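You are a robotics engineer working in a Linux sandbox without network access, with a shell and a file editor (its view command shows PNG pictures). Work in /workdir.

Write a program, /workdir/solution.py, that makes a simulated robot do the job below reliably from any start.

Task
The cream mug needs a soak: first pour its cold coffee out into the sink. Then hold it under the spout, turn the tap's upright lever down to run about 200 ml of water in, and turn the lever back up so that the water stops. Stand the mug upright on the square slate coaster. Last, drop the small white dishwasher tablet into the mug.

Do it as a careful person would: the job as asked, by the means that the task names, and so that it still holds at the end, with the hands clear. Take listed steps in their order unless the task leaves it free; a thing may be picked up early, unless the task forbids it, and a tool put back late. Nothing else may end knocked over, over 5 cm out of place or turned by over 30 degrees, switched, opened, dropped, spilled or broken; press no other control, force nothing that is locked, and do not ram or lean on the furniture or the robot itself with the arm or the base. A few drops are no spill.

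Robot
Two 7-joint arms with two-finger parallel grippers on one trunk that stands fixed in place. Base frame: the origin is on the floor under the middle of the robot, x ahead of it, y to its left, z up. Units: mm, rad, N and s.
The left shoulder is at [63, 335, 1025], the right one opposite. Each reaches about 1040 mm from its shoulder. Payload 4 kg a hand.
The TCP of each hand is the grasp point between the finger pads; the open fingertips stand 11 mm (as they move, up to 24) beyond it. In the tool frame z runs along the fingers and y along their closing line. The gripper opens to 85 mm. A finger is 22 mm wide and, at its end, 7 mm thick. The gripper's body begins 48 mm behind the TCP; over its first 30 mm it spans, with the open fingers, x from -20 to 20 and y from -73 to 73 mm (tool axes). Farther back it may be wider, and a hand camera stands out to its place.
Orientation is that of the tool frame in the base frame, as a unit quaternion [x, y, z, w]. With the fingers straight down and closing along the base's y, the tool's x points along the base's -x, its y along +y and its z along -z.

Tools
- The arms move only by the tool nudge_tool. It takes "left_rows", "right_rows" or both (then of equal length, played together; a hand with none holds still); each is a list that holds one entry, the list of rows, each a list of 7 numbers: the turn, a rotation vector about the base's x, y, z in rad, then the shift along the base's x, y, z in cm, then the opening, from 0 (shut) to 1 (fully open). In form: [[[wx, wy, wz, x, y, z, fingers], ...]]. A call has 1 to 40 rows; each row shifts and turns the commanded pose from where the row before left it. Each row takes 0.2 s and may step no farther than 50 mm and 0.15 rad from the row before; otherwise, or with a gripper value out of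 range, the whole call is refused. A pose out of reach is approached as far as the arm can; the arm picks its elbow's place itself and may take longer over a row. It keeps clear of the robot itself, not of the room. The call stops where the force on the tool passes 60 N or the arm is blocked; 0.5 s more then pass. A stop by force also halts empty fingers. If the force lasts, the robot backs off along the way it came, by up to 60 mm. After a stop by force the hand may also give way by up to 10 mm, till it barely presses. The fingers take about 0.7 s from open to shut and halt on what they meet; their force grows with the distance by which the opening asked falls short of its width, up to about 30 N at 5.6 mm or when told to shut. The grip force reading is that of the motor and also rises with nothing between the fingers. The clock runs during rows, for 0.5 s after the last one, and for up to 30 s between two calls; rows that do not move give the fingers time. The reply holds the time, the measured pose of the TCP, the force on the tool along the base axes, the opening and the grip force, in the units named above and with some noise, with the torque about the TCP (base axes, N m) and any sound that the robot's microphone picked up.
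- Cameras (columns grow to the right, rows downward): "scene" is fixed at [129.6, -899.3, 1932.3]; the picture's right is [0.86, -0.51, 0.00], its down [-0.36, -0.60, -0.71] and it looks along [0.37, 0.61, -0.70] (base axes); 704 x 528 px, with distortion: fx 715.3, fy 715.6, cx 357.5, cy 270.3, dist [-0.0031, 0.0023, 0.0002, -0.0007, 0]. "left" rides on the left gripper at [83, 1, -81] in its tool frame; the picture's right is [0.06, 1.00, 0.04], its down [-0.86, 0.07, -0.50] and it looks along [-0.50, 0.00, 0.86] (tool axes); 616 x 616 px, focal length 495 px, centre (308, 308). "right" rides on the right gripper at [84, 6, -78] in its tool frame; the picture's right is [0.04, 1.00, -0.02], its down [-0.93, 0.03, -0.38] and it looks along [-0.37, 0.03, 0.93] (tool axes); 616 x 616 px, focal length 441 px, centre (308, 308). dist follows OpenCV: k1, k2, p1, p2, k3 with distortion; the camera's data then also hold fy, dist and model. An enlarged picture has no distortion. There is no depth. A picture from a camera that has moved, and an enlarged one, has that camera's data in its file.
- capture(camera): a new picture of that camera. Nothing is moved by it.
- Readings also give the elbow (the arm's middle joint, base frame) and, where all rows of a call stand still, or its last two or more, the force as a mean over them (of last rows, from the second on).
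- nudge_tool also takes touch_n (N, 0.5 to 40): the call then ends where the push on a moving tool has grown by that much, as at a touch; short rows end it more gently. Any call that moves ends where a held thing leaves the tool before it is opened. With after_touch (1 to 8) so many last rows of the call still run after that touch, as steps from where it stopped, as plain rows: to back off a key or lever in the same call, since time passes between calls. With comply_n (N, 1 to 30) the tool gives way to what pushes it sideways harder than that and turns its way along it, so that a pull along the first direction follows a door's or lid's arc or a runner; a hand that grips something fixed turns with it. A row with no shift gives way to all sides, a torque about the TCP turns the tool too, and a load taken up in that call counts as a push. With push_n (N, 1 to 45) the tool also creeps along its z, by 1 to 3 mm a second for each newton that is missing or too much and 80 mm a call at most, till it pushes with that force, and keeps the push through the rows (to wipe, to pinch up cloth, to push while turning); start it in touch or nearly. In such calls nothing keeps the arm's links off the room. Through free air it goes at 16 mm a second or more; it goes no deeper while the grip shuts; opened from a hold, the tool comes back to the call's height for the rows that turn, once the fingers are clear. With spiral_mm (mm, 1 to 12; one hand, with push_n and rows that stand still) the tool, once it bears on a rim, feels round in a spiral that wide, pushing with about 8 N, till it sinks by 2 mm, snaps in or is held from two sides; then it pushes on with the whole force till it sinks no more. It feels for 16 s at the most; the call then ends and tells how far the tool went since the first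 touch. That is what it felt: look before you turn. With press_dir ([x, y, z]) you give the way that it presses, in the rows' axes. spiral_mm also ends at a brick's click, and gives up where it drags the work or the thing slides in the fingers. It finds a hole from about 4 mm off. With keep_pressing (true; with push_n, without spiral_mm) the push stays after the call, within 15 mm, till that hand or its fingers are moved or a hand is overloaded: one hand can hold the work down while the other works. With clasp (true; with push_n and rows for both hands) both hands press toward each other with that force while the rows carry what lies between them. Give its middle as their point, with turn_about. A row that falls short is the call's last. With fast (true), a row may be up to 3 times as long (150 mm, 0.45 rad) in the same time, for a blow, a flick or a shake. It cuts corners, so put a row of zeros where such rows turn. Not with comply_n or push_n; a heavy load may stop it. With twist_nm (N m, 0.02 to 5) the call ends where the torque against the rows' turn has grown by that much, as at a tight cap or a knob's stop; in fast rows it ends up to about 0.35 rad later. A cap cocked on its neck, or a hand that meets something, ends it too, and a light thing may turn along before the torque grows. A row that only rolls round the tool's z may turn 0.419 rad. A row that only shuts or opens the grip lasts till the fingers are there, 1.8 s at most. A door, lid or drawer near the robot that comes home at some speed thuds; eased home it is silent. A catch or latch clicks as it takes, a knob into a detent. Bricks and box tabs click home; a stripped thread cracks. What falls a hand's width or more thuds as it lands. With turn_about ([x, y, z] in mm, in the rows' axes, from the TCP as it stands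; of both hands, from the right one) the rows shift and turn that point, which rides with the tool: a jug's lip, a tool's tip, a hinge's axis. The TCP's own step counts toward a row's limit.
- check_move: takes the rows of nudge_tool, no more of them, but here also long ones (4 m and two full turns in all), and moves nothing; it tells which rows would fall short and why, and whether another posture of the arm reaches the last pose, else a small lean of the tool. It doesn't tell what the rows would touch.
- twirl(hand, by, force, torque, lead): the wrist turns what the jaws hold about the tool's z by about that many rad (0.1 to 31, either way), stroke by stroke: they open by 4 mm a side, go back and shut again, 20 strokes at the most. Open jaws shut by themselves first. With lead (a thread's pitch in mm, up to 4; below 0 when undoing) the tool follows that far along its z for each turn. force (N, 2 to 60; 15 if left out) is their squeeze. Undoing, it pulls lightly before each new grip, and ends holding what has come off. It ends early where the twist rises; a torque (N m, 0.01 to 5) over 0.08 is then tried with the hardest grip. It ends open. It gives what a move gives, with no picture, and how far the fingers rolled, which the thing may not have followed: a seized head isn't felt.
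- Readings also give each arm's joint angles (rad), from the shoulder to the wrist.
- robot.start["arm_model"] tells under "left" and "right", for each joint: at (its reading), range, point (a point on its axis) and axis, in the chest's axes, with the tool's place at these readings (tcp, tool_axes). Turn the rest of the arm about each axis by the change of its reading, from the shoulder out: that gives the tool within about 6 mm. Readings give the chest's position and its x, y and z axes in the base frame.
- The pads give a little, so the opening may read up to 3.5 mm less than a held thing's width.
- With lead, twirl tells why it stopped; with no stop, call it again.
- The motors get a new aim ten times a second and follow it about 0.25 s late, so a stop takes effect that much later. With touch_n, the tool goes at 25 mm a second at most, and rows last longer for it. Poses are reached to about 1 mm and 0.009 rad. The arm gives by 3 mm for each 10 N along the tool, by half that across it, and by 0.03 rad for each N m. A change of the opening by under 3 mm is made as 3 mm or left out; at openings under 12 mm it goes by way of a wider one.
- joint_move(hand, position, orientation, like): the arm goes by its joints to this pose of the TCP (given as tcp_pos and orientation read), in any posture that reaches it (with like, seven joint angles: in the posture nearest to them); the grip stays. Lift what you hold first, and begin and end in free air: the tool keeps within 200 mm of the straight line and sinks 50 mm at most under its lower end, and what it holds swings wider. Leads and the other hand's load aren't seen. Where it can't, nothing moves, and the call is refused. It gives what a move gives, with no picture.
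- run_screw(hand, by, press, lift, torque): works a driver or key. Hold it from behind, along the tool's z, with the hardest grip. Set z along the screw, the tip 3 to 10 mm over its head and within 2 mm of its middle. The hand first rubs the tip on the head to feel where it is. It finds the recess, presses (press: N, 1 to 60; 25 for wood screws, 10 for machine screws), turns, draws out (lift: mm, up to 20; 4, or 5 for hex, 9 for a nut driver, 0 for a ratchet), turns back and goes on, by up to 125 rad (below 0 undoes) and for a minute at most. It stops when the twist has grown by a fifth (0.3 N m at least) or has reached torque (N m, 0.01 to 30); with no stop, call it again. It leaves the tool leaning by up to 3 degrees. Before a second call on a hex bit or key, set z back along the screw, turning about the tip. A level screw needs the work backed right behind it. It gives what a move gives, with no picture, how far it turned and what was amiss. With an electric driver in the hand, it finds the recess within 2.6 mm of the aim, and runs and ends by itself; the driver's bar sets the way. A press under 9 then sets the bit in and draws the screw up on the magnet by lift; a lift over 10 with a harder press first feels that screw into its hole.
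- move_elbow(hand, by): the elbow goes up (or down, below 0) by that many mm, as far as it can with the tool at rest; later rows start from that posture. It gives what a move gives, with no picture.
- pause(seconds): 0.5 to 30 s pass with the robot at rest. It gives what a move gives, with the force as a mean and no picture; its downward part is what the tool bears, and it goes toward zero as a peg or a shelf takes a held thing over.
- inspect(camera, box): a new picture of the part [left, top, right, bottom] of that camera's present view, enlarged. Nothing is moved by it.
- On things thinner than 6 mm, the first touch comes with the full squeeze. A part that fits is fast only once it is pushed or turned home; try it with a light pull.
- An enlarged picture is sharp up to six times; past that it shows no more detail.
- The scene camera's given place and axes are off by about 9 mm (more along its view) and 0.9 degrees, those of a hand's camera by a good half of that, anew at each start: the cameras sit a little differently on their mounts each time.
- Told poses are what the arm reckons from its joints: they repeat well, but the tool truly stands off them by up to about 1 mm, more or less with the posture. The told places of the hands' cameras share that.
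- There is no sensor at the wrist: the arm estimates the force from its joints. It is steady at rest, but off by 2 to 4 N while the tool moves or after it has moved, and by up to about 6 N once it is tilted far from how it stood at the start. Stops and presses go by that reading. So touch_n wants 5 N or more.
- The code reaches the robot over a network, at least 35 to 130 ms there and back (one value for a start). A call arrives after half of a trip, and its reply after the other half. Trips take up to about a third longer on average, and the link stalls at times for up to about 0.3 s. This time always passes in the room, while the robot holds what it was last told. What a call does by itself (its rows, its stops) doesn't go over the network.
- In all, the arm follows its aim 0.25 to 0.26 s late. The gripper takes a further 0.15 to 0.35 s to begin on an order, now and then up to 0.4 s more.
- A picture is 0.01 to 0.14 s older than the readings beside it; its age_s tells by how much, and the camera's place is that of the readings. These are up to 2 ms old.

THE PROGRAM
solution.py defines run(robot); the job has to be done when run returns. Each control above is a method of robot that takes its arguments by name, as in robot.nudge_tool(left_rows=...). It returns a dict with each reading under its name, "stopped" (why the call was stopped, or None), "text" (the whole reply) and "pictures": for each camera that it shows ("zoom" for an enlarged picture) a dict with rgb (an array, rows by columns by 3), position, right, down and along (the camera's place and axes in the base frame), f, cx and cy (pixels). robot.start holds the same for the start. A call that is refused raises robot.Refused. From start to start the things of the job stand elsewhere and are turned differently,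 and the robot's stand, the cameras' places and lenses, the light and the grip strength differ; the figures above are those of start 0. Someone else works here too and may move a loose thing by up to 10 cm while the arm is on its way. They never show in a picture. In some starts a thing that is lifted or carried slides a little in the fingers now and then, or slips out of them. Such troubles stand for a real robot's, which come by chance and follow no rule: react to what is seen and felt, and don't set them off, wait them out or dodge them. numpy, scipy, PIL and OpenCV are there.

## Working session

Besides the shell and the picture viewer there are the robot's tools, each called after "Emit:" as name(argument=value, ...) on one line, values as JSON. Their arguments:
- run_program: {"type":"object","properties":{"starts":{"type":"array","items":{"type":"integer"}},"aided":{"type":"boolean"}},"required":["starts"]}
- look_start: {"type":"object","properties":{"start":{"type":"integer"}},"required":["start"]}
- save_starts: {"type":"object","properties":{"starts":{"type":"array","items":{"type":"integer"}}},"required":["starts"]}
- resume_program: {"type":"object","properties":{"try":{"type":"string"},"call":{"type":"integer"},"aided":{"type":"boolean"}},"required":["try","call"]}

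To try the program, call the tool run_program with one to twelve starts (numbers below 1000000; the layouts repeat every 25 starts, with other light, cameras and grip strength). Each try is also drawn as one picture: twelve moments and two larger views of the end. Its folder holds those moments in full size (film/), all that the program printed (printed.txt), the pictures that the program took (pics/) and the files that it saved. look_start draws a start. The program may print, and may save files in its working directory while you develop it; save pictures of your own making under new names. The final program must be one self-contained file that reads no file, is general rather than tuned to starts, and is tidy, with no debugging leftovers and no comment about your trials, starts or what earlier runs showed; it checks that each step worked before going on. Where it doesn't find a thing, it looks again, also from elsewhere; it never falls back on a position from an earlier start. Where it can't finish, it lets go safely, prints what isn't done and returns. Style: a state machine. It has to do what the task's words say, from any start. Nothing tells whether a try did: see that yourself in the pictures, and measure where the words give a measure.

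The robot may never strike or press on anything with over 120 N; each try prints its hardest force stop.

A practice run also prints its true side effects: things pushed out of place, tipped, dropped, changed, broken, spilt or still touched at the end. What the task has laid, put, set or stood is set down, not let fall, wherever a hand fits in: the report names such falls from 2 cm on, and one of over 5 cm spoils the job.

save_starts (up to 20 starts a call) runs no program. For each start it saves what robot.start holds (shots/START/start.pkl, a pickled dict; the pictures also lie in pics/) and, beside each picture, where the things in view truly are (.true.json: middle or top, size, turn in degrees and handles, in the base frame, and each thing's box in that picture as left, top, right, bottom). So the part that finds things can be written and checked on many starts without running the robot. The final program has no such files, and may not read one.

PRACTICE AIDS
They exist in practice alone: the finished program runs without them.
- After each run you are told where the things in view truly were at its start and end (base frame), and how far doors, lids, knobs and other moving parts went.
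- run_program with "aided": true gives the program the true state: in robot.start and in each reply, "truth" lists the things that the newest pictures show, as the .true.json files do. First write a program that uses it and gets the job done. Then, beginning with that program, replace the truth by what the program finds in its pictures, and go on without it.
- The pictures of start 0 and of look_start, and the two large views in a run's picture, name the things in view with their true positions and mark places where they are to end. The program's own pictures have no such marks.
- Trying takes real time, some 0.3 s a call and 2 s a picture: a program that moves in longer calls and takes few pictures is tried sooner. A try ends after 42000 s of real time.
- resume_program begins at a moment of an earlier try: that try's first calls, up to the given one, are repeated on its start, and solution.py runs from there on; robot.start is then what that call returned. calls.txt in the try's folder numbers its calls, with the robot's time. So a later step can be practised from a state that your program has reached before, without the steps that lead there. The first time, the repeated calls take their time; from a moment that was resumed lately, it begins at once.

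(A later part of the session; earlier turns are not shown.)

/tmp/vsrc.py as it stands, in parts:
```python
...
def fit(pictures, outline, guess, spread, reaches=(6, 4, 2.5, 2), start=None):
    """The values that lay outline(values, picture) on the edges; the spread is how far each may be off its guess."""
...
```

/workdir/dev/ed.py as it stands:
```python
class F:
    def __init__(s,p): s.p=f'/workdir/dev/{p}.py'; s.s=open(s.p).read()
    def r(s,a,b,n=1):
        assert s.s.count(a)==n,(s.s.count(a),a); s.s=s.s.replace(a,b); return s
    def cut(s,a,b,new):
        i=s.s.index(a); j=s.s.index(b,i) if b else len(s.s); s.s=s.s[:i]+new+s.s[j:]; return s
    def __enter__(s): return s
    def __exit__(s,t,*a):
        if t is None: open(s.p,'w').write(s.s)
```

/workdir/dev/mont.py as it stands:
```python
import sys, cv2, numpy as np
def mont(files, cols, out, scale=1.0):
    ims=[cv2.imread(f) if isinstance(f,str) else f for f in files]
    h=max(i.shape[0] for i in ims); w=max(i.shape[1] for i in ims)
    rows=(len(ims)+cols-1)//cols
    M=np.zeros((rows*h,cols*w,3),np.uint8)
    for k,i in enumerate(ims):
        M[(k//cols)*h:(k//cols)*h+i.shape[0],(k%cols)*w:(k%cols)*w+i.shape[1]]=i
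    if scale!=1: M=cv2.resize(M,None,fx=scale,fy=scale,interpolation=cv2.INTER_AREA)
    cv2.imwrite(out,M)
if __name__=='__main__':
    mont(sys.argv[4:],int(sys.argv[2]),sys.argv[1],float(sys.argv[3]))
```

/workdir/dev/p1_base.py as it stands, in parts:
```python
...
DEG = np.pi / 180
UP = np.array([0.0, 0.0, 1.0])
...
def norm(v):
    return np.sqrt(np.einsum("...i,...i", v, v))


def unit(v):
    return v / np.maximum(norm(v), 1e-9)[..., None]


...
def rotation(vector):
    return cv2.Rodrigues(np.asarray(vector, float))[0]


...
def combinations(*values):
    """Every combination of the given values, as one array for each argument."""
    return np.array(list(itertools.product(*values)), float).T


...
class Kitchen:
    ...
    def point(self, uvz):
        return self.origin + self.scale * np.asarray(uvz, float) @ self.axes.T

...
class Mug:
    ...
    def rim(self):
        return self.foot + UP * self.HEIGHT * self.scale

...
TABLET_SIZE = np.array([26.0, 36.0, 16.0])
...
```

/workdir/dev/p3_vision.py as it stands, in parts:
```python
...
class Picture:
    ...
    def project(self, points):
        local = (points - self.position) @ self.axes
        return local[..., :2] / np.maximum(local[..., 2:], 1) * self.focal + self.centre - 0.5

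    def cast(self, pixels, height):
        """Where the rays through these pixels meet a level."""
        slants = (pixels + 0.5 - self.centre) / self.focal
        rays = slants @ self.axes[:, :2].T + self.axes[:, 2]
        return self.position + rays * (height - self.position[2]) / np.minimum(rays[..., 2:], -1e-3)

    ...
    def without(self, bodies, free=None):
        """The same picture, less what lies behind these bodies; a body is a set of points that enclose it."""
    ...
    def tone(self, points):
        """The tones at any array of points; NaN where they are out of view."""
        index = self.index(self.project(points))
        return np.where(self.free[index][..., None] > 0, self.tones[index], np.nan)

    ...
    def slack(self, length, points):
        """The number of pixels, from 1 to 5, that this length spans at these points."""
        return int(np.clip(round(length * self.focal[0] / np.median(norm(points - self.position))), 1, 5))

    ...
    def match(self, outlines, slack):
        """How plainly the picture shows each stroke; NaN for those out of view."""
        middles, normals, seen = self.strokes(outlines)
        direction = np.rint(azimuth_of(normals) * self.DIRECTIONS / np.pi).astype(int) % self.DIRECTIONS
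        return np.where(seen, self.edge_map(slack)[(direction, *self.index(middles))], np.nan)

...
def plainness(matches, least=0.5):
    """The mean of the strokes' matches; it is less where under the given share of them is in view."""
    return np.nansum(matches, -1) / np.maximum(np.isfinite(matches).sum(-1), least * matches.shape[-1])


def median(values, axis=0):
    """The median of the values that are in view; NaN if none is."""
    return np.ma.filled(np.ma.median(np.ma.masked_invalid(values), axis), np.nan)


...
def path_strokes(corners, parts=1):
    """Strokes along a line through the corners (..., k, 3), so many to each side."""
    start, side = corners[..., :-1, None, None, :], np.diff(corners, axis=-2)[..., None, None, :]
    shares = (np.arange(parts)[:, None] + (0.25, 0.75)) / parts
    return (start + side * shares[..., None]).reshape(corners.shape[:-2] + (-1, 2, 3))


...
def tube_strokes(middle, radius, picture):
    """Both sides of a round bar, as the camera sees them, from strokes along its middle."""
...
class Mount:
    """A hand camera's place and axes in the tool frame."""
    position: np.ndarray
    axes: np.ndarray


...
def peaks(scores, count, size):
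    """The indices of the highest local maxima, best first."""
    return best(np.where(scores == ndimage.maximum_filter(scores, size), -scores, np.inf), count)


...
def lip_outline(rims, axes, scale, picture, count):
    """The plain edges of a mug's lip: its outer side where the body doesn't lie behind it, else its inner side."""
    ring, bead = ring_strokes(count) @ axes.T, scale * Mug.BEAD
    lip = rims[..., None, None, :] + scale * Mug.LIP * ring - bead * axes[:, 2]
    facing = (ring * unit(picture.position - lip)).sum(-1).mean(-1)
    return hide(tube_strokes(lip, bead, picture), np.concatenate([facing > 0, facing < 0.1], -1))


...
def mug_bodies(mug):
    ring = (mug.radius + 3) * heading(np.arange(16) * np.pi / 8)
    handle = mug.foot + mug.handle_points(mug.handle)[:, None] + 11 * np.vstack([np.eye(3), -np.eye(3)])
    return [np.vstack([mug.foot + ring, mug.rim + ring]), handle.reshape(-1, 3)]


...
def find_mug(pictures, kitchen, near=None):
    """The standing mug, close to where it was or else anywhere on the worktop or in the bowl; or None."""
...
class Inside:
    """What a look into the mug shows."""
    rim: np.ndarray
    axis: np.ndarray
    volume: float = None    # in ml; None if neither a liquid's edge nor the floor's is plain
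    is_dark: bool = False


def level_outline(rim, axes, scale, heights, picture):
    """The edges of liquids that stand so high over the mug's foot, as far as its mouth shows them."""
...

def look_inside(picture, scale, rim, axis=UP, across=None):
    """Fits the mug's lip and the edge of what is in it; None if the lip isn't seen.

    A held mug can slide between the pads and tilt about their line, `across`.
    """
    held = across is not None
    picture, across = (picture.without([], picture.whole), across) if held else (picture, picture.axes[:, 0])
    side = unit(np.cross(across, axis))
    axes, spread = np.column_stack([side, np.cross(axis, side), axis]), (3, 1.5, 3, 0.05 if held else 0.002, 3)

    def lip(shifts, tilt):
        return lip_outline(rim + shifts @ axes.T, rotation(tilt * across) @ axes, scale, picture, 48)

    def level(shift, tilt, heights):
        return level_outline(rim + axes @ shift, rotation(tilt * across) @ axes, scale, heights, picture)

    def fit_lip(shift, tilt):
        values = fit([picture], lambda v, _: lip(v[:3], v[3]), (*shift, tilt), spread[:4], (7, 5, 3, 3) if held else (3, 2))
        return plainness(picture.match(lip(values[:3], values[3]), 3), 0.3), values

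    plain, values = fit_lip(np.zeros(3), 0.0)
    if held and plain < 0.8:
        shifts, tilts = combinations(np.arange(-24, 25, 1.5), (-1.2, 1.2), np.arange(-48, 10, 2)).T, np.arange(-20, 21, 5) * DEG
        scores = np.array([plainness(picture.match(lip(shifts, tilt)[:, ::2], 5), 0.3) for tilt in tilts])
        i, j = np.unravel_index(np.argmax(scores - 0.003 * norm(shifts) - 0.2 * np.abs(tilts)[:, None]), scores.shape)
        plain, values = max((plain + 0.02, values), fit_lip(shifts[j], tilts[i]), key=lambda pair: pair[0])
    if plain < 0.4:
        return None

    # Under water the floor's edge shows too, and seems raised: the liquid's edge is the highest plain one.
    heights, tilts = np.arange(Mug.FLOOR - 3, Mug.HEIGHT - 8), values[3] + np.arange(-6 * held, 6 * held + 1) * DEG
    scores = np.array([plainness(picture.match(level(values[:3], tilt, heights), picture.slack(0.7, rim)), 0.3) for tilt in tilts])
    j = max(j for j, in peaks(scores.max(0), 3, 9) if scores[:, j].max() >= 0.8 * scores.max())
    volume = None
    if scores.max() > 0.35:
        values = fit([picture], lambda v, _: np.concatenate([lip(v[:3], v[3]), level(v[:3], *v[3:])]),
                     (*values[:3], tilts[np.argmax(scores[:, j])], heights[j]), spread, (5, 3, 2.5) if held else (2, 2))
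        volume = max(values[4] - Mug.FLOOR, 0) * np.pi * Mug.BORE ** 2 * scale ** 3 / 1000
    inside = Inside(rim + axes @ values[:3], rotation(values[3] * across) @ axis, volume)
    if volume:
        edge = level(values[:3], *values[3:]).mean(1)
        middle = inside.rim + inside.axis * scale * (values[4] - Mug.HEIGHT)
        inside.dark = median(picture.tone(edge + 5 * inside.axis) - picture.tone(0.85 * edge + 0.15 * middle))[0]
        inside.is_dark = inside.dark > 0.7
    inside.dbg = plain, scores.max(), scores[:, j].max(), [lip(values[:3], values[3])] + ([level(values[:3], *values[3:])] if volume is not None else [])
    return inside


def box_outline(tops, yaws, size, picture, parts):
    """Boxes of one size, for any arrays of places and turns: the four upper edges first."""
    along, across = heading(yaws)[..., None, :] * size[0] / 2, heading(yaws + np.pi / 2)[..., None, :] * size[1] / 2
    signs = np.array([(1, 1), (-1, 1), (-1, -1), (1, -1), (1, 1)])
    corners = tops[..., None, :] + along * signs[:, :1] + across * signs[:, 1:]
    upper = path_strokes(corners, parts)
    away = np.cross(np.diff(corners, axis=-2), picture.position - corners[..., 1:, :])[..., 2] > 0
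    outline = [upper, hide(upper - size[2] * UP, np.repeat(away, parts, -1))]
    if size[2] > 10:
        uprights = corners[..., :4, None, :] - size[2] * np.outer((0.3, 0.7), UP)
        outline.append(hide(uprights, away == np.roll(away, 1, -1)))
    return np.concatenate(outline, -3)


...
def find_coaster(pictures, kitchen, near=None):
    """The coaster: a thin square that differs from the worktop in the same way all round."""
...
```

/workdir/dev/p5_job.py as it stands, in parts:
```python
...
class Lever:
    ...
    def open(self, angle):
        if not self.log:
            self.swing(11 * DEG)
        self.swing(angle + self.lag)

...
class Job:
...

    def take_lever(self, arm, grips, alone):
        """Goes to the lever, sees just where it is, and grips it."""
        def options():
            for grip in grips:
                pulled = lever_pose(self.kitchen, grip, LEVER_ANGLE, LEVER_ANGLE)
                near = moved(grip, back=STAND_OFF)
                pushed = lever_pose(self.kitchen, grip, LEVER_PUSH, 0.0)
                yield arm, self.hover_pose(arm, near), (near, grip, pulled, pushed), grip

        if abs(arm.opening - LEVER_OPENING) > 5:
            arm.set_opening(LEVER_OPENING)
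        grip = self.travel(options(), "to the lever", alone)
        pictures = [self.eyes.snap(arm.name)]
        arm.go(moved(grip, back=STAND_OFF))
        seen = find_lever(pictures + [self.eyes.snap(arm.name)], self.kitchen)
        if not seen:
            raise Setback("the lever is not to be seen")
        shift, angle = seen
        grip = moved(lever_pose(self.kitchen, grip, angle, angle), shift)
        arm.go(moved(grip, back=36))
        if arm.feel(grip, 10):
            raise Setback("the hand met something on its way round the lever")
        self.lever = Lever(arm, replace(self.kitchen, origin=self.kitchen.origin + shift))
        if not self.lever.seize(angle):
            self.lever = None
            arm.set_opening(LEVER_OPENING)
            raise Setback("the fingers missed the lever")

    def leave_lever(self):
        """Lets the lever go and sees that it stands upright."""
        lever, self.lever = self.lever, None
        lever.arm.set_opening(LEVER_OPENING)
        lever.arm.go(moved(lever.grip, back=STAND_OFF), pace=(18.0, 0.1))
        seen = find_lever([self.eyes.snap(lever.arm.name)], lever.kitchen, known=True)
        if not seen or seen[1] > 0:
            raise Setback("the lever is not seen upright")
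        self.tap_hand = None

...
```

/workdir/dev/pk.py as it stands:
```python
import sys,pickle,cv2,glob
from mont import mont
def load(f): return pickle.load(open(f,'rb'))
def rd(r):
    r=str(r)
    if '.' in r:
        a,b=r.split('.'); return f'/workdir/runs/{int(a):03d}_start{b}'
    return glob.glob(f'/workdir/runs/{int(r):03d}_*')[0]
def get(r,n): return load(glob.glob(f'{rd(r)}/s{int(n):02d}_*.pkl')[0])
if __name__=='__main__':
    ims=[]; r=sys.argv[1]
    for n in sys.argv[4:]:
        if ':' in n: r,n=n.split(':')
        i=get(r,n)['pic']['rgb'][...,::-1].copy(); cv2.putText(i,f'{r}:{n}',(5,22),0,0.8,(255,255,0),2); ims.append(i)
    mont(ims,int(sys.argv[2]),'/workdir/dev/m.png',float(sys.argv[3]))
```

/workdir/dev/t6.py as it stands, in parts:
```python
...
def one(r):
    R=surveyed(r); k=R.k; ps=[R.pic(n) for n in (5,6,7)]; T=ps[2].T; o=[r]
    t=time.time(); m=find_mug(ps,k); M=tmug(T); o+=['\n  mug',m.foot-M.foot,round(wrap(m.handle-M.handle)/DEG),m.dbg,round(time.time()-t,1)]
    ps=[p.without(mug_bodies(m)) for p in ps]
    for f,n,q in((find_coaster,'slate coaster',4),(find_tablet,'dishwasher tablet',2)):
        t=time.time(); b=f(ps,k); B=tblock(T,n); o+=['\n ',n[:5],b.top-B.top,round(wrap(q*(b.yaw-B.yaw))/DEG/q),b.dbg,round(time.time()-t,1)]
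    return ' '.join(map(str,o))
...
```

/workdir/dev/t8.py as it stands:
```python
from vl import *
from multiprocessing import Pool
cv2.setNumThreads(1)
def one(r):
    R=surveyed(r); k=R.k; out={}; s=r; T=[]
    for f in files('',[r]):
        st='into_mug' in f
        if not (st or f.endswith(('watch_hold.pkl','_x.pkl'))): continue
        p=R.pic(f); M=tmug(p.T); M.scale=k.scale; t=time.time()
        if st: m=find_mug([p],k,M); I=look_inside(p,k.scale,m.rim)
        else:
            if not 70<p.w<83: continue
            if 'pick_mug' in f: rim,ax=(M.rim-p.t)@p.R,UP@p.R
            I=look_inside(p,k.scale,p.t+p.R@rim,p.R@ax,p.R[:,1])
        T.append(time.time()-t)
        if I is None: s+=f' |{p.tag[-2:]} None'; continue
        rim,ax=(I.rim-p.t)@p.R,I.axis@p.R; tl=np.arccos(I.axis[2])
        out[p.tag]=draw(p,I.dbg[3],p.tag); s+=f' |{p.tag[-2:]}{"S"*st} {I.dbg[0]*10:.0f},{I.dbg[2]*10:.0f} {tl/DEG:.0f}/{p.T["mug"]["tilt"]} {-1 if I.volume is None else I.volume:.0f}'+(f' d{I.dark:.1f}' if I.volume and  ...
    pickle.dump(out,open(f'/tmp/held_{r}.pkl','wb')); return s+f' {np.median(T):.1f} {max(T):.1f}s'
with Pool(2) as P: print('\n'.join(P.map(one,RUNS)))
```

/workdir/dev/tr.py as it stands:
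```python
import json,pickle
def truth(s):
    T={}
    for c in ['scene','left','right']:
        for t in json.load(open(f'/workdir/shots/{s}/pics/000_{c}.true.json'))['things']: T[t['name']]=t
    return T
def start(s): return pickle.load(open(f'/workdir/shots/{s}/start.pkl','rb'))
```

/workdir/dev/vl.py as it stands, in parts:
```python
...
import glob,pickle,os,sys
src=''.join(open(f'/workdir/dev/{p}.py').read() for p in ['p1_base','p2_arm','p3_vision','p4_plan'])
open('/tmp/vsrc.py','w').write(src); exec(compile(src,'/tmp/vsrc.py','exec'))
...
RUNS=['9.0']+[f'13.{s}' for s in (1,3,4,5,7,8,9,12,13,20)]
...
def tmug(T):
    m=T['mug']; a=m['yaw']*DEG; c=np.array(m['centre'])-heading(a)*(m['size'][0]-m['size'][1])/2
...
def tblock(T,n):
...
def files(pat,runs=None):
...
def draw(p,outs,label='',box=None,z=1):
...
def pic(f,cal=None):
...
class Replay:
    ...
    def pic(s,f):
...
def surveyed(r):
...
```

```bash
cd /workdir/dev && cat > sh.py <<'E'
import sys,pickle
from mont import mont
ims=[pickle.load(open(f'/tmp/held_{t.split(":")[0]}.pkl','rb'))[t] for t in sys.argv[3:]]
mont(ims,int(sys.argv[1]),'m.png',float(sys.argv[2]))
E
python3 sh.py 4 0.75 9.0:16 9.0:17 9.0:19 13.1:16 13.1:19 13.3:33 13.3:35 13.3:42 13.4:29 13.4:25 13.13:14 13.12:23; ls ../runs/013_start13 | grep s1
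```

```text
s10_right_pick_mug-watch_hold.pkl
s11_right_carry_mug-watch_hold.pkl
s12_right_carry_mug-watch_hold.pkl
s13_right_carry_mug-watch_hold.pkl
s14_right_pour-watch_hold.pkl
s15_right_carry_mug-watch_hold.pkl
s16_right_set_down-stand_mug-watch_hold.pkl
s17_right_set_down.pkl
s18_left_pick_mug.pkl
s19_left_pick_mug.pkl
```

View /workdir/dev/m.png

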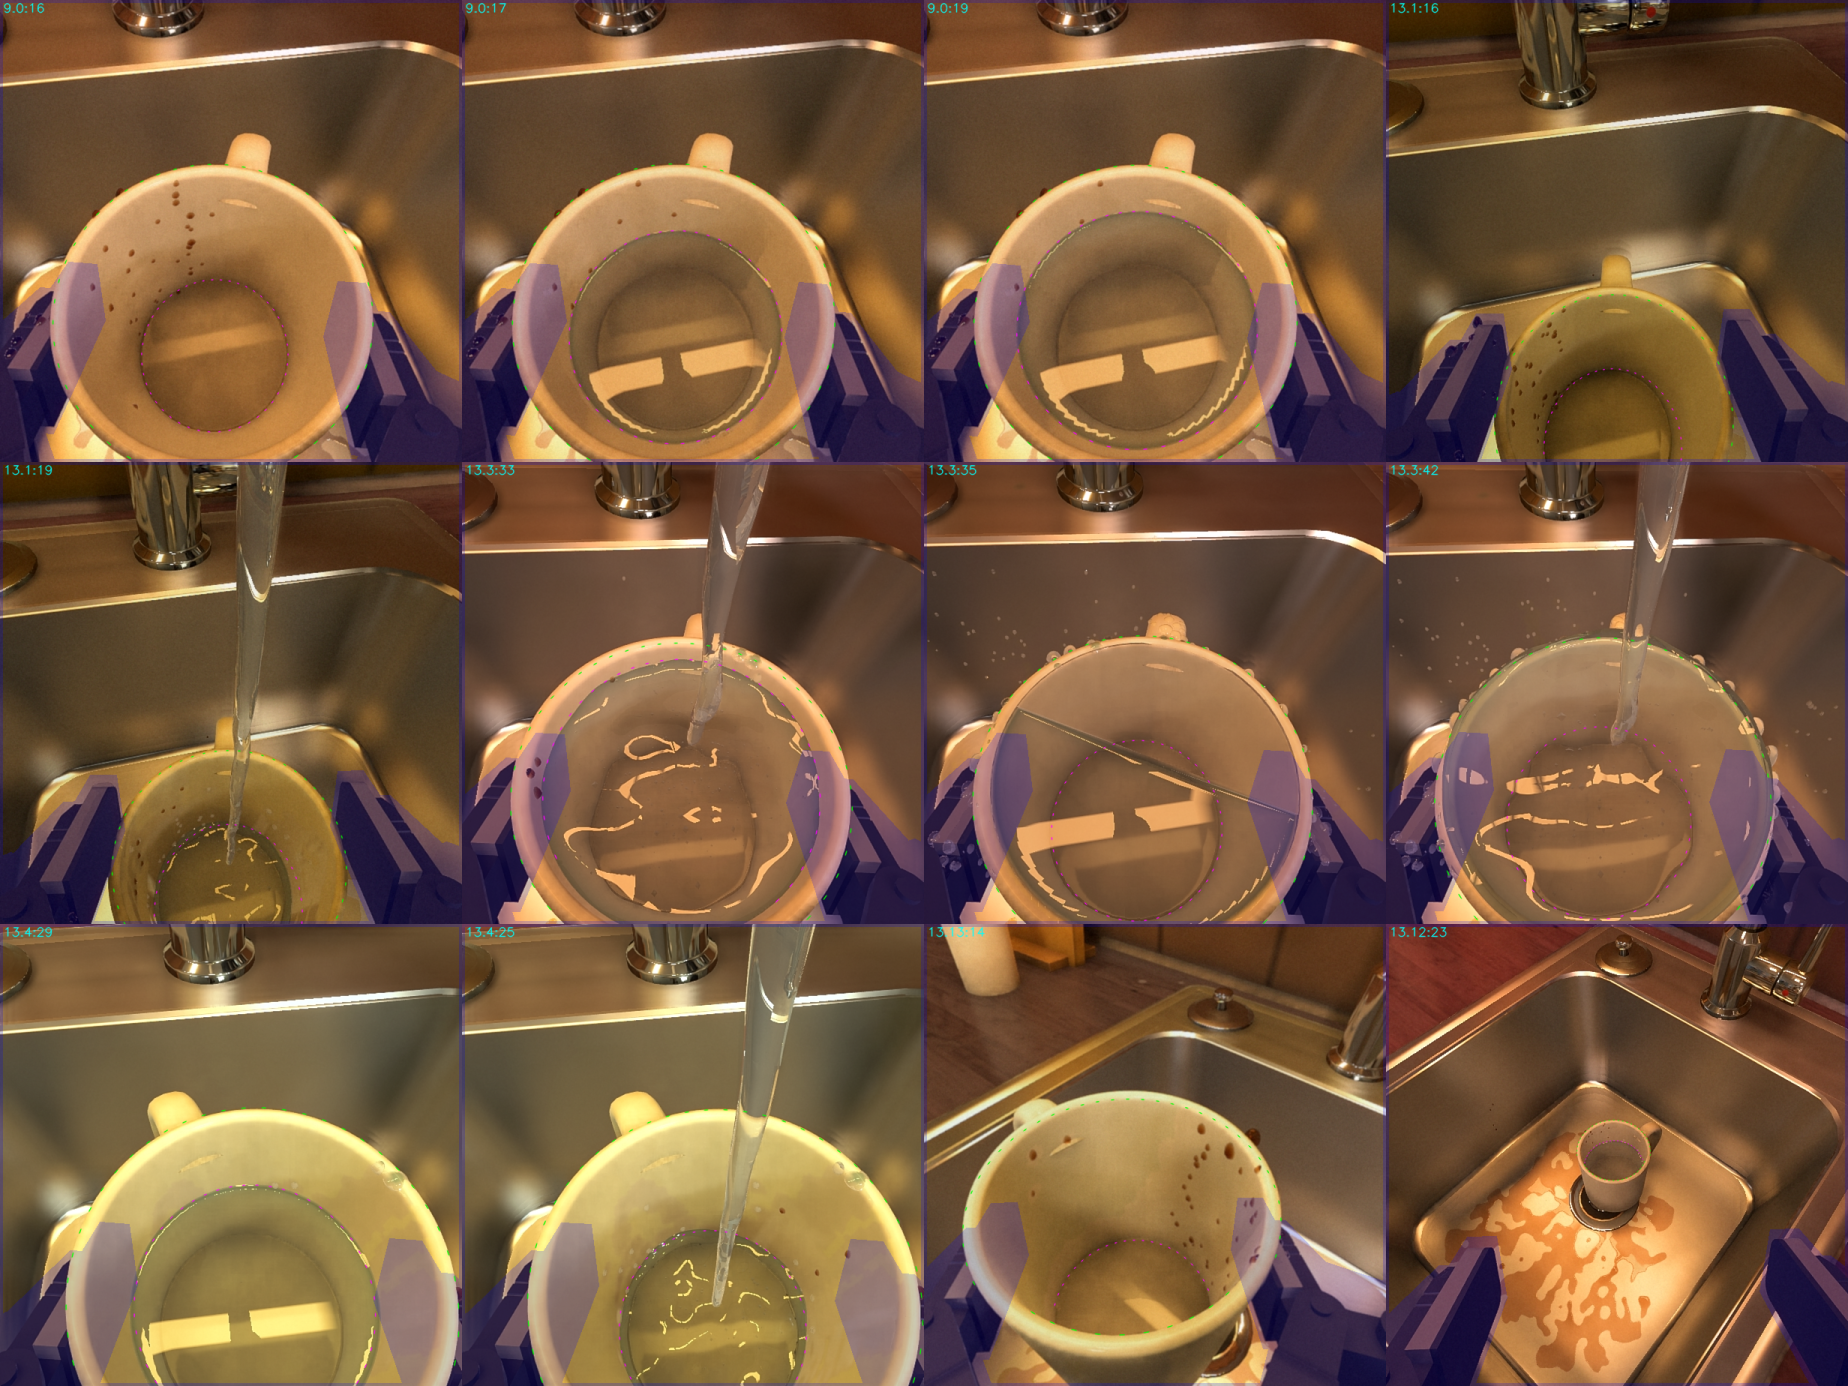

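```bash
cd /workdir/dev && cat > e1.py <<'E'
from ed import *
with F('p3_vision') as f:
    f.cut("def look_inside(","def box_outline(",'''def look_inside(picture, scale, rim, axis=UP, across=None):
    """Fits the mug's lip and the edge of what is in it; None if the lip isn't seen.

    A held mug can slide between the pads and tilt about their line, `across`.
    """
    held = across is not None
    picture, across = (picture.without([], picture.whole), across) if held else (picture, picture.axes[:, 0])
    side = unit(np.cross(across, axis))
    axes = np.column_stack([side, np.cross(axis, side), axis])
    spread = np.array((3, 1, 3, 0.015, 0.04, 3) if held else (2, 2, 2, 0.002, 0.002, 3))   # shift, tilts and level

    def place(shifts, tilts):
        return rim + shifts @ axes.T, axes @ rotation((*tilts, 0)), scale

    def lip(values, _=None):
        return lip_outline(*place(values[:3], values[3:5]), picture, 48)

    def level(values, heights):
        return level_outline(*place(values[:3], values[3:5]), heights, picture)

    def fit_lip(*ranges):
        shifts, tilts = combinations(*ranges[:3]).T, ranges[3] * DEG
        scores = np.array([plainness(picture.match(lip_outline(*place(shifts, (0, tilt)), picture, 24),
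                                                   picture.slack(1, rim)), 0.3) for tilt in tilts])
        i, j = np.unravel_index(np.argmax(scores - 0.003 * norm(shifts) - 0.2 * np.abs(tilts)[:, None]), scores.shape)
        values = fit([picture], lip, (*shifts[j], 0, tilts[i]), spread[:5], (7, 5, 3, 3) if held else (3, 2))
        return plainness(picture.match(lip(values), 3), 0.3) - 0.001 * norm(values[:3]), values

    near = np.linspace(-2, 2, 5)
    plain, values = fit_lip(near, near, near, np.zeros(1))
    if held and plain < 0.82:
        anew = fit_lip(np.arange(-24, 25, 1.5), (-1.5, 0, 1.5), np.arange(-48, 10, 2), np.arange(-18, 19, 6))
        plain, values = max((plain, values), anew, key=lambda pair: pair[0])
    if plain < 0.4:
        return None

    # Under water the floor's edge shows too, and seems raised: the liquid's edge is the highest plain one.
    heights, leans = np.arange(Mug.FLOOR - 3, Mug.HEIGHT - 8), held * combinations(near, 3 * near).T * DEG
    tries = values + np.pad(leans, ((0, 0), (3, 0)))
    scores = np.array([plainness(picture.match(level(v, heights), picture.slack(1, rim)), 0.3) for v in tries])
    scores -= 0.8 * norm(leans)[:, None]
    inside = Inside(*place(values[:3], values[3:5])[:2])
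    inside.dbg=plain,0,0,[lip(values)]
    if scores.max() > 0.35:
        j = max(j for j, in peaks(scores.max(0), 3, 9) if scores[:, j].max() >= 0.8 * scores.max())
        values = fit([picture], lambda v, _: np.concatenate([lip(v), level(v, v[5])]), (*values, heights[j]), spread / 1.5,
                     (5, 4, 3) if held else (2, 2), np.append(tries[np.argmax(scores[:, j])], heights[j]))
        inside = Inside(*place(values[:3], values[3:5])[:2])
        inside.volume = max(values[5] - Mug.FLOOR, 0) * np.pi * Mug.BORE ** 2 * scale ** 3 / 1000
        edge, middle = level(values, values[5]).mean(1), inside.rim + scale * (values[5] - Mug.HEIGHT) * inside.axes[:, 2]
        inside.dark = median(picture.tone(edge + 5 * UP) - picture.tone(0.85 * edge + 0.15 * middle))[0]
        inside.is_dark = inside.dark > 0.5
        inside.dbg = plain, scores.max(), scores[:, j].max(), [lip(values),level(values,values[5])]
    return inside


''')
    f.r("    axis: np.ndarray\n    volume","    axes: np.ndarray\n    volume")
E
python3 e1.py; sed -i "s/if 'pick_mug' in f: rim,ax=(M.rim-p.t)@p.R,UP@p.R/if 'pick_mug' in f: rim,ax=(M.rim-p.t)@p.R*[1,0,1],UP@p.R/; s/I.axis/I.axes[:,2]/g; s/for f in files('',\[r\]):/for f in files('',[r])[:34 if r=='13.3' else 99]:/" t8.py; python3 t8.py
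```

```text
9.0 |10 9,8 2/0 65 d0.9 |11 9,8 0/1 81 d1.1 |12 8,6 3/3 8 |13 8,6 3/3 12 |16 9,6 3/3 4 |17 8,7 3/3 202 |18 8,7 2/3 202 |19 8,7 1/3 256 |21 8,7 1/3 255 |22 8,5 2/3 16 |23 8,5 3/3 10 |26 8,6 3/3 0 |27 8,7 2/3 226 |29 8,7 2/3 226 |30 8,6 8/8 3 |31 8,6 8/8 11 |34 9,6 8/8 7 |35 8,7 7/8 226 |37 8,7 7/8 227 |39 9,7 5/6 227 |43 9,7 1/0 226 |44 9,7 3/2 226 |46 9,7 3/2 221 |48 9,7 1/0 226 0.4 0.8s
13.1 |10 9,9 0/0 79 d1.0 |11 9,9 1/1 79 d1.0 |12 7,6 2/3 12 |13 7,6 2/3 2 |16 7,6 4/3 19 |17 7,7 4/3 7 |18 7,7 3/3 11 |19 7,6 2/3 48 |20 7,6 4/3 57 |21 7,5 2/3 96 |22 7,6 3/3 120 |23 7,8 3/3 196 |25 7,8 3/3 196 |26 7,8 4/3 194 |28 8,6 3/2 195 |29 8,6 3/0 197 |31 8,6 2/0 199 |35 9,8 1/0 200 |36 9,8 1/0 199 |38 9,7 1/0 199 0.9 1.0s
13.3 |10 9,9 1/0 71 d1.1 |11 9,9 1/1 83 d1.1 |12 9,8 0/0 0 |13 9,8 0/0 7 |16 9,8 1/1 7 |17 9,9 3/1 6 |18 9,8 3/1 30 |19 9,8 2/1 72 |20 9,8 2/1 87 |21 9,8 2/1 104 |22 9,8 2/1 119 |24 9,9 2/1 194 |27 9,9 3/2 194 |28 9,9 3/2 224 |29 9,8 3/2 246 |30 9,9 3/2 264 |31 9,8 3/2 275 |32 9,8 2/2 300 |33 9,8 2/2 315 0.4 0.4s
13.4 |10 9,9 1/0 69 d1.7 |11 9,9 1/1 68 d1.7 |12 8,5 2/2 0 |13 8,5 2/2 0 |14 9,5 1/1 0 |18 9,7 1/0 3 |19 9,7 1/1 1 |22 9,8 0/0 0 |23 9,9 1/0 0 |24 9,9 2/0 25 |25 9,8 2/0 42 |26 9,8 2/0 69 |27 9,8 2/0 87 |28 9,8 2/0 112 |29 9,9 2/0 196 |31 9,9 3/0 196 |32 9,9 2/0 196 |34 9,8 3/1 196 |41 9,7 1/0 199 |42 9,7 1/0 199 |44 9,7 1/0 198 0.4 0.8s
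13.5 |10 9,9 1/0 90 d1.0 |11 8,9 1/0 88 d0.9 |12 9,8 35/35 16 |13 8,8 0/0 8 |14 9,8 0/0 8 |15 9,8 0/0 11 |20S 9,7 0/0 151 |24S 9,7 0/0 208 |27 9,8 1/0 208 |28 9,8 1/1 207 |30 9,8 1/0 207 0.4 0.7s
13.7 |10 9,9 1/0 92 d1.0 |11 9,9 1/1 92 d1.0 |12 9,4 1/0 0 |13 9,4 1/0 0 |14 8,5 1/0 0 |18 9,6 0/0 3 |19 9,6 1/1 2 |20 8,7 1/0 15 |31S 8,6 0/0 203 |34 8,8 1/0 189 |35 8,8 2/1 189 |37 9,7 1/1 200 0.4 0.9s
13.8 |10 5,8 5/0 105 d0.9 |11 5,8 3/0 101 d1.0 |12 6,8 2/0 92 d1.1 |16 9,9 0/0 81 d1.4 |17 9,9 0/0 81 d1.4 |18 9,6 1/0 16 |19 9,6 2/0 14 |22 9,6 1/0 0 |23 8,8 0/0 23 |24 8,7 1/0 43 |25 8,7 0/0 74 |26 8,7 1/0 92 |27 8,7 1/0 104 |28 8,7 1/0 140 |29 8,7 2/0 210 |31 9,7 1/0 199 |32 9,8 1/0 199 |34 9,7 1/1 198 |41 9,7 1/0 200 |42 9,7 2/0 200 |44 9,7 1/0 199 d0.3 0.4 0.9s
13.9 |10 9,9 0/0 87 d1.2 |11 8,8 8/9 86 d1.1 |12 8,7 8/8 8 |13 8,7 9/8 10 |14 8,6 10/8 15 |19S 7,6 0/0 159 |38S 8,6 0/0 288 |41 9,7 2/0 283 |42 8,6 2/1 282 |44 8,7 2/0 281 0.4 0.8s
13.12 |10 9,9 0/0 90 d0.7 |11 9,9 1/0 90 d0.7 |12 9,7 0/0 5 |13 9,7 0/0 5 |14 8,7 0/0 4 |19S 8,5 0/0 156 |23S 8,5 0/0 212 |26 7,8 1/0 192 |27 8,8 2/0 201 |29 9,7 0/0 207 0.5 1.0s
13.13 |10 8,9 1/0 83 d1.0 |11 9,9 0/1 83 d1.0 |12 9,9 0/0 82 d0.7 |13 9,9 1/0 84 d0.7 |14 8,5 1/0 0 |15 8,5 1/0 0 |16 9,5 1/0 6 |20 9,7 1/0 0 |21 9,8 0/0 0 0.4 0.9s
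13.20 |10 9,9 0/0 80 d1.0 |11 9,9 2/0 69 d0.9 |12 9,7 1/1 6 |13 9,7 1/1 0 |16 9,8 0/0 0 |17 9,8 0/0 21 |18 9,8 1/0 29 |19 9,8 0/0 70 |20 9,8 1/0 73 |21 9,8 1/0 105 |22 9,8 2/0 130 |23 9,8 1/0 208 |25 9,9 1/0 208 |26 9,9 1/0 207 |28 9,8 2/1 205 |35 9,9 1/0 207 |36 9,8 2/0 207 |38 9,8 2/0 207 |42 9,8 1/0 210 |43 9,8 2/1 208 |45 9,8 1/1 209 0.4 0.4s
```

```bash
cd /workdir/dev && cat > v4.py <<'E'
from vl import *
ims=[]
for r in RUNS:
    fs=files('check_mug-look_at',[r])
    if len(fs)<2: continue
    R=surveyed(r)
    for f in fs[-2:]:
        p=R.pic(f); M=tmug(p.T); ims.append(draw(p,[],p.tag,(p.project(M.rim-20*UP),110),300))
mont(ims,6,'m.png')
E
python3 v4.py
```

```text
(no output)
```

View /workdir/dev/m.png

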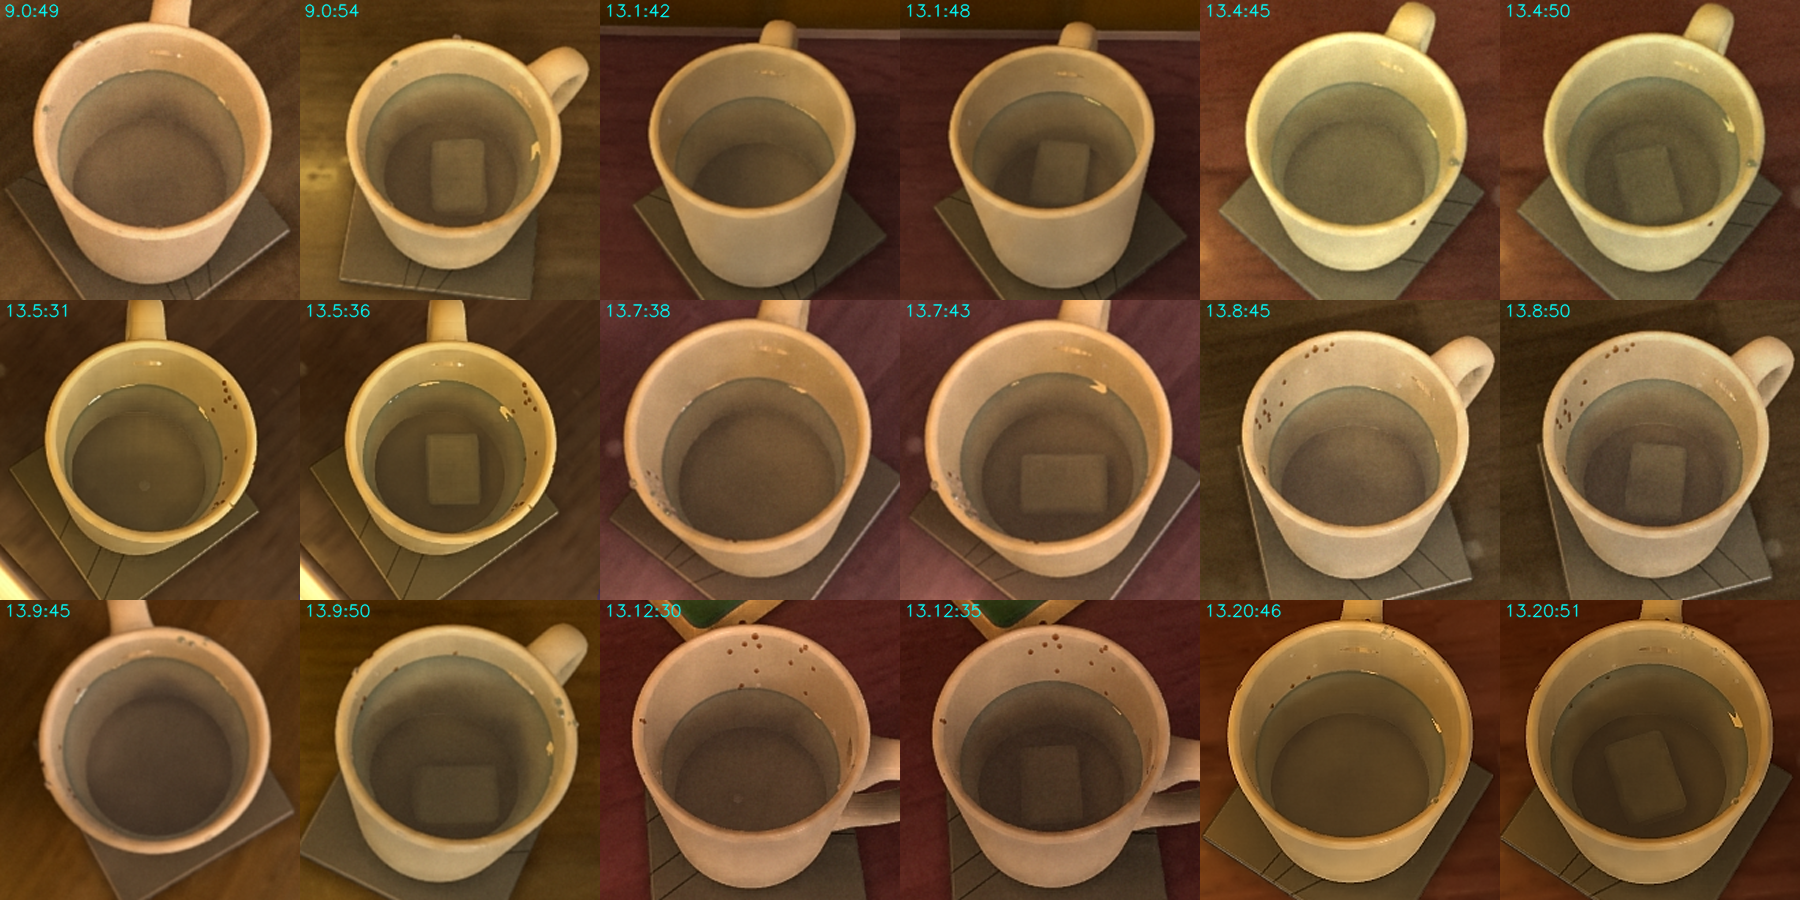

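```bash
cd /workdir/dev && cat >> p3_vision.py <<'E'
def holds_tablet(picture, mug):
    """Whether a pale rectangle of the tablet's size shows through the water, which seems to raise it."""
    x, y, yaws = combinations(*[np.arange(-24, 25, 1.5)] * 2, np.arange(0, 180, 9) * DEG)
    scores = []
    for face in range(3):
        size = np.roll(TABLET_SIZE, face) * mug.scale
        tops = mug.foot + np.column_stack([x, y, np.full(len(x), 20 + 0.75 * size[2])])
        inner, outer = (box_outline(tops, yaws, size + (rim, rim, 0), picture, 7)[:, :28].mean(-2) for rim in (-4, 2))
        steps = np.clip(picture.tone(inner) - picture.tone(outer), -0.1, 0.1)[..., 0]
        steps[norm(picture.cast(picture.project(outer), mug.rim[2]) - mug.rim) > Mug.BORE * mug.scale] = np.nan
        fits = norm((inner - mug.foot)[..., :2]).max(-1) < Mug.BORE * mug.scale
        scores.append(np.sort(plainness(steps[fits].reshape(-1, 4, 7)), -1)[:, 1].max())
    picture.dbg = scores
    return max(scores) > 0.03


E
cat > v4.py <<'E'
from vl import *
ims=[]
for r in RUNS:
    fs=files('check_mug-look_at',[r]); R=surveyed(r)
    if len(fs)>=2:
      for f in fs[-2:]:
        p=R.pic(f); M=find_mug([p],R.k,tmug(p.T)); t=time.time(); h=holds_tablet(p,M); I=look_inside(p,M.scale,M.rim)
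        C=tblock(p.T,'slate coaster'); c=find_coaster([p.without(mug_bodies(M))],R.k,replace(C,top=C.top+[8,-9,0]))
        print(p.tag,h,np.array(p.dbg)*1000,f'{time.time()-t:.1f}',I and I.volume and round(I.volume),c and (c.top-C.top,c.dbg))
    for f in files('take_lever',[r])[:2]+files('leave_lever',[r])[:1]:
        p=R.pic(f); k=R.k
        if r in('9.0','13.1','13.5','13.7'): ims.append(draw(p,[tube_strokes(path_strokes(k.point([(233,-62,70),(233,-66,165)]),10),5.3,p)],p.tag))
mont(ims,4,'m.png',0.75)
E
python3 v4.py
```

```text
9.0:49 True [38.  42.6 51.7] 1.6 226 (array([ 1.2, -1.1, -0. ]), [(7, 0.91)])
9.0:54 True [100. 100. 100.] 1.5 249 (array([0.6, 0.5, 0. ]), [(5, 0.89)])
13.1:42 True [37.7 38.9 41.4] 1.5 200 (array([ 1.2, -2.2, -0. ]), [(7, 0.93), (0, 0.02)])
13.1:48 True [100.   95.3  62.1] 1.4 220 (array([ 0. , -1.7, -0. ]), [(8, 0.99), (0, 0.05)])
13.4:45 True [29.4 34.7 33.5] 1.5 200 (array([-0.3, -1.7, -0. ]), [(8, 0.98)])
13.4:50 True [92.6 85.1 70.8] 1.6 221 (array([-0.5, -0.7, -0. ]), [(8, 0.97), (-3, 0.32)])
13.5:31 True [33.  43.4 39.5] 1.6 205 (array([-3. , -1.5, -0. ]), [(2, 0.66), (-2, 0.13)])
13.5:36 True [100. 100. 100.] 1.6 230 (array([ 0.5,  0.5, -0. ]), [(7, 0.96), (-1, 0.1)])
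13.7:38 True [37.3 44.9 42.9] 1.6 200 (array([-0.3,  0.4, -0. ]), [(8, 0.98)])
13.7:43 True [ 97.8  81.6 100. ] 1.4 222 (array([ 0. ,  0.7, -0. ]), [(8, 0.98)])
13.8:45 True [39.1 50.6 47.8] 1.4 200 (array([ 0.5, -1.9, -0. ]), [(6, 0.9), (0, 0.04)])
13.8:50 True [98.9 90.8 77. ] 1.4 222 (array([ 0.3, -2.2, -0. ]), [(6, 0.92), (0, 0.08), (0, 0.07)])
13.9:45 True [23.  33.3 29. ] 1.4 281 (array([ 0.1, -2. , -0. ]), [(5, 0.94)])
13.9:50 True [92.6 90.  93.3] 1.4 302 (array([ 0.1,  0.7, -0. ]), [(7, 1.0), (0, 0.08)])
13.12:30 True [32.  31.1 37.2] 1.5 210 (array([ 0.4, -0.1, -0. ]), [(7, 0.99), (0, 0.0), (0, 0.0)])
13.12:35 True [100.   87.7  83.1] 1.5 232 (array([ 0.3, -0.4, -0. ]), [(7, 0.99), (0, 0.01)])
13.20:46 False [21.5 28.6 27.4] 1.4 211 (array([-0.2, -0. , -0. ]), [(8, 1.0), (-1, 0.41)])
13.20:51 True [96.9 95.8 98.7] 1.4 233 (array([-0.4,  0.3, -0. ]), [(8, 1.0), (-1, 0.43)])
```

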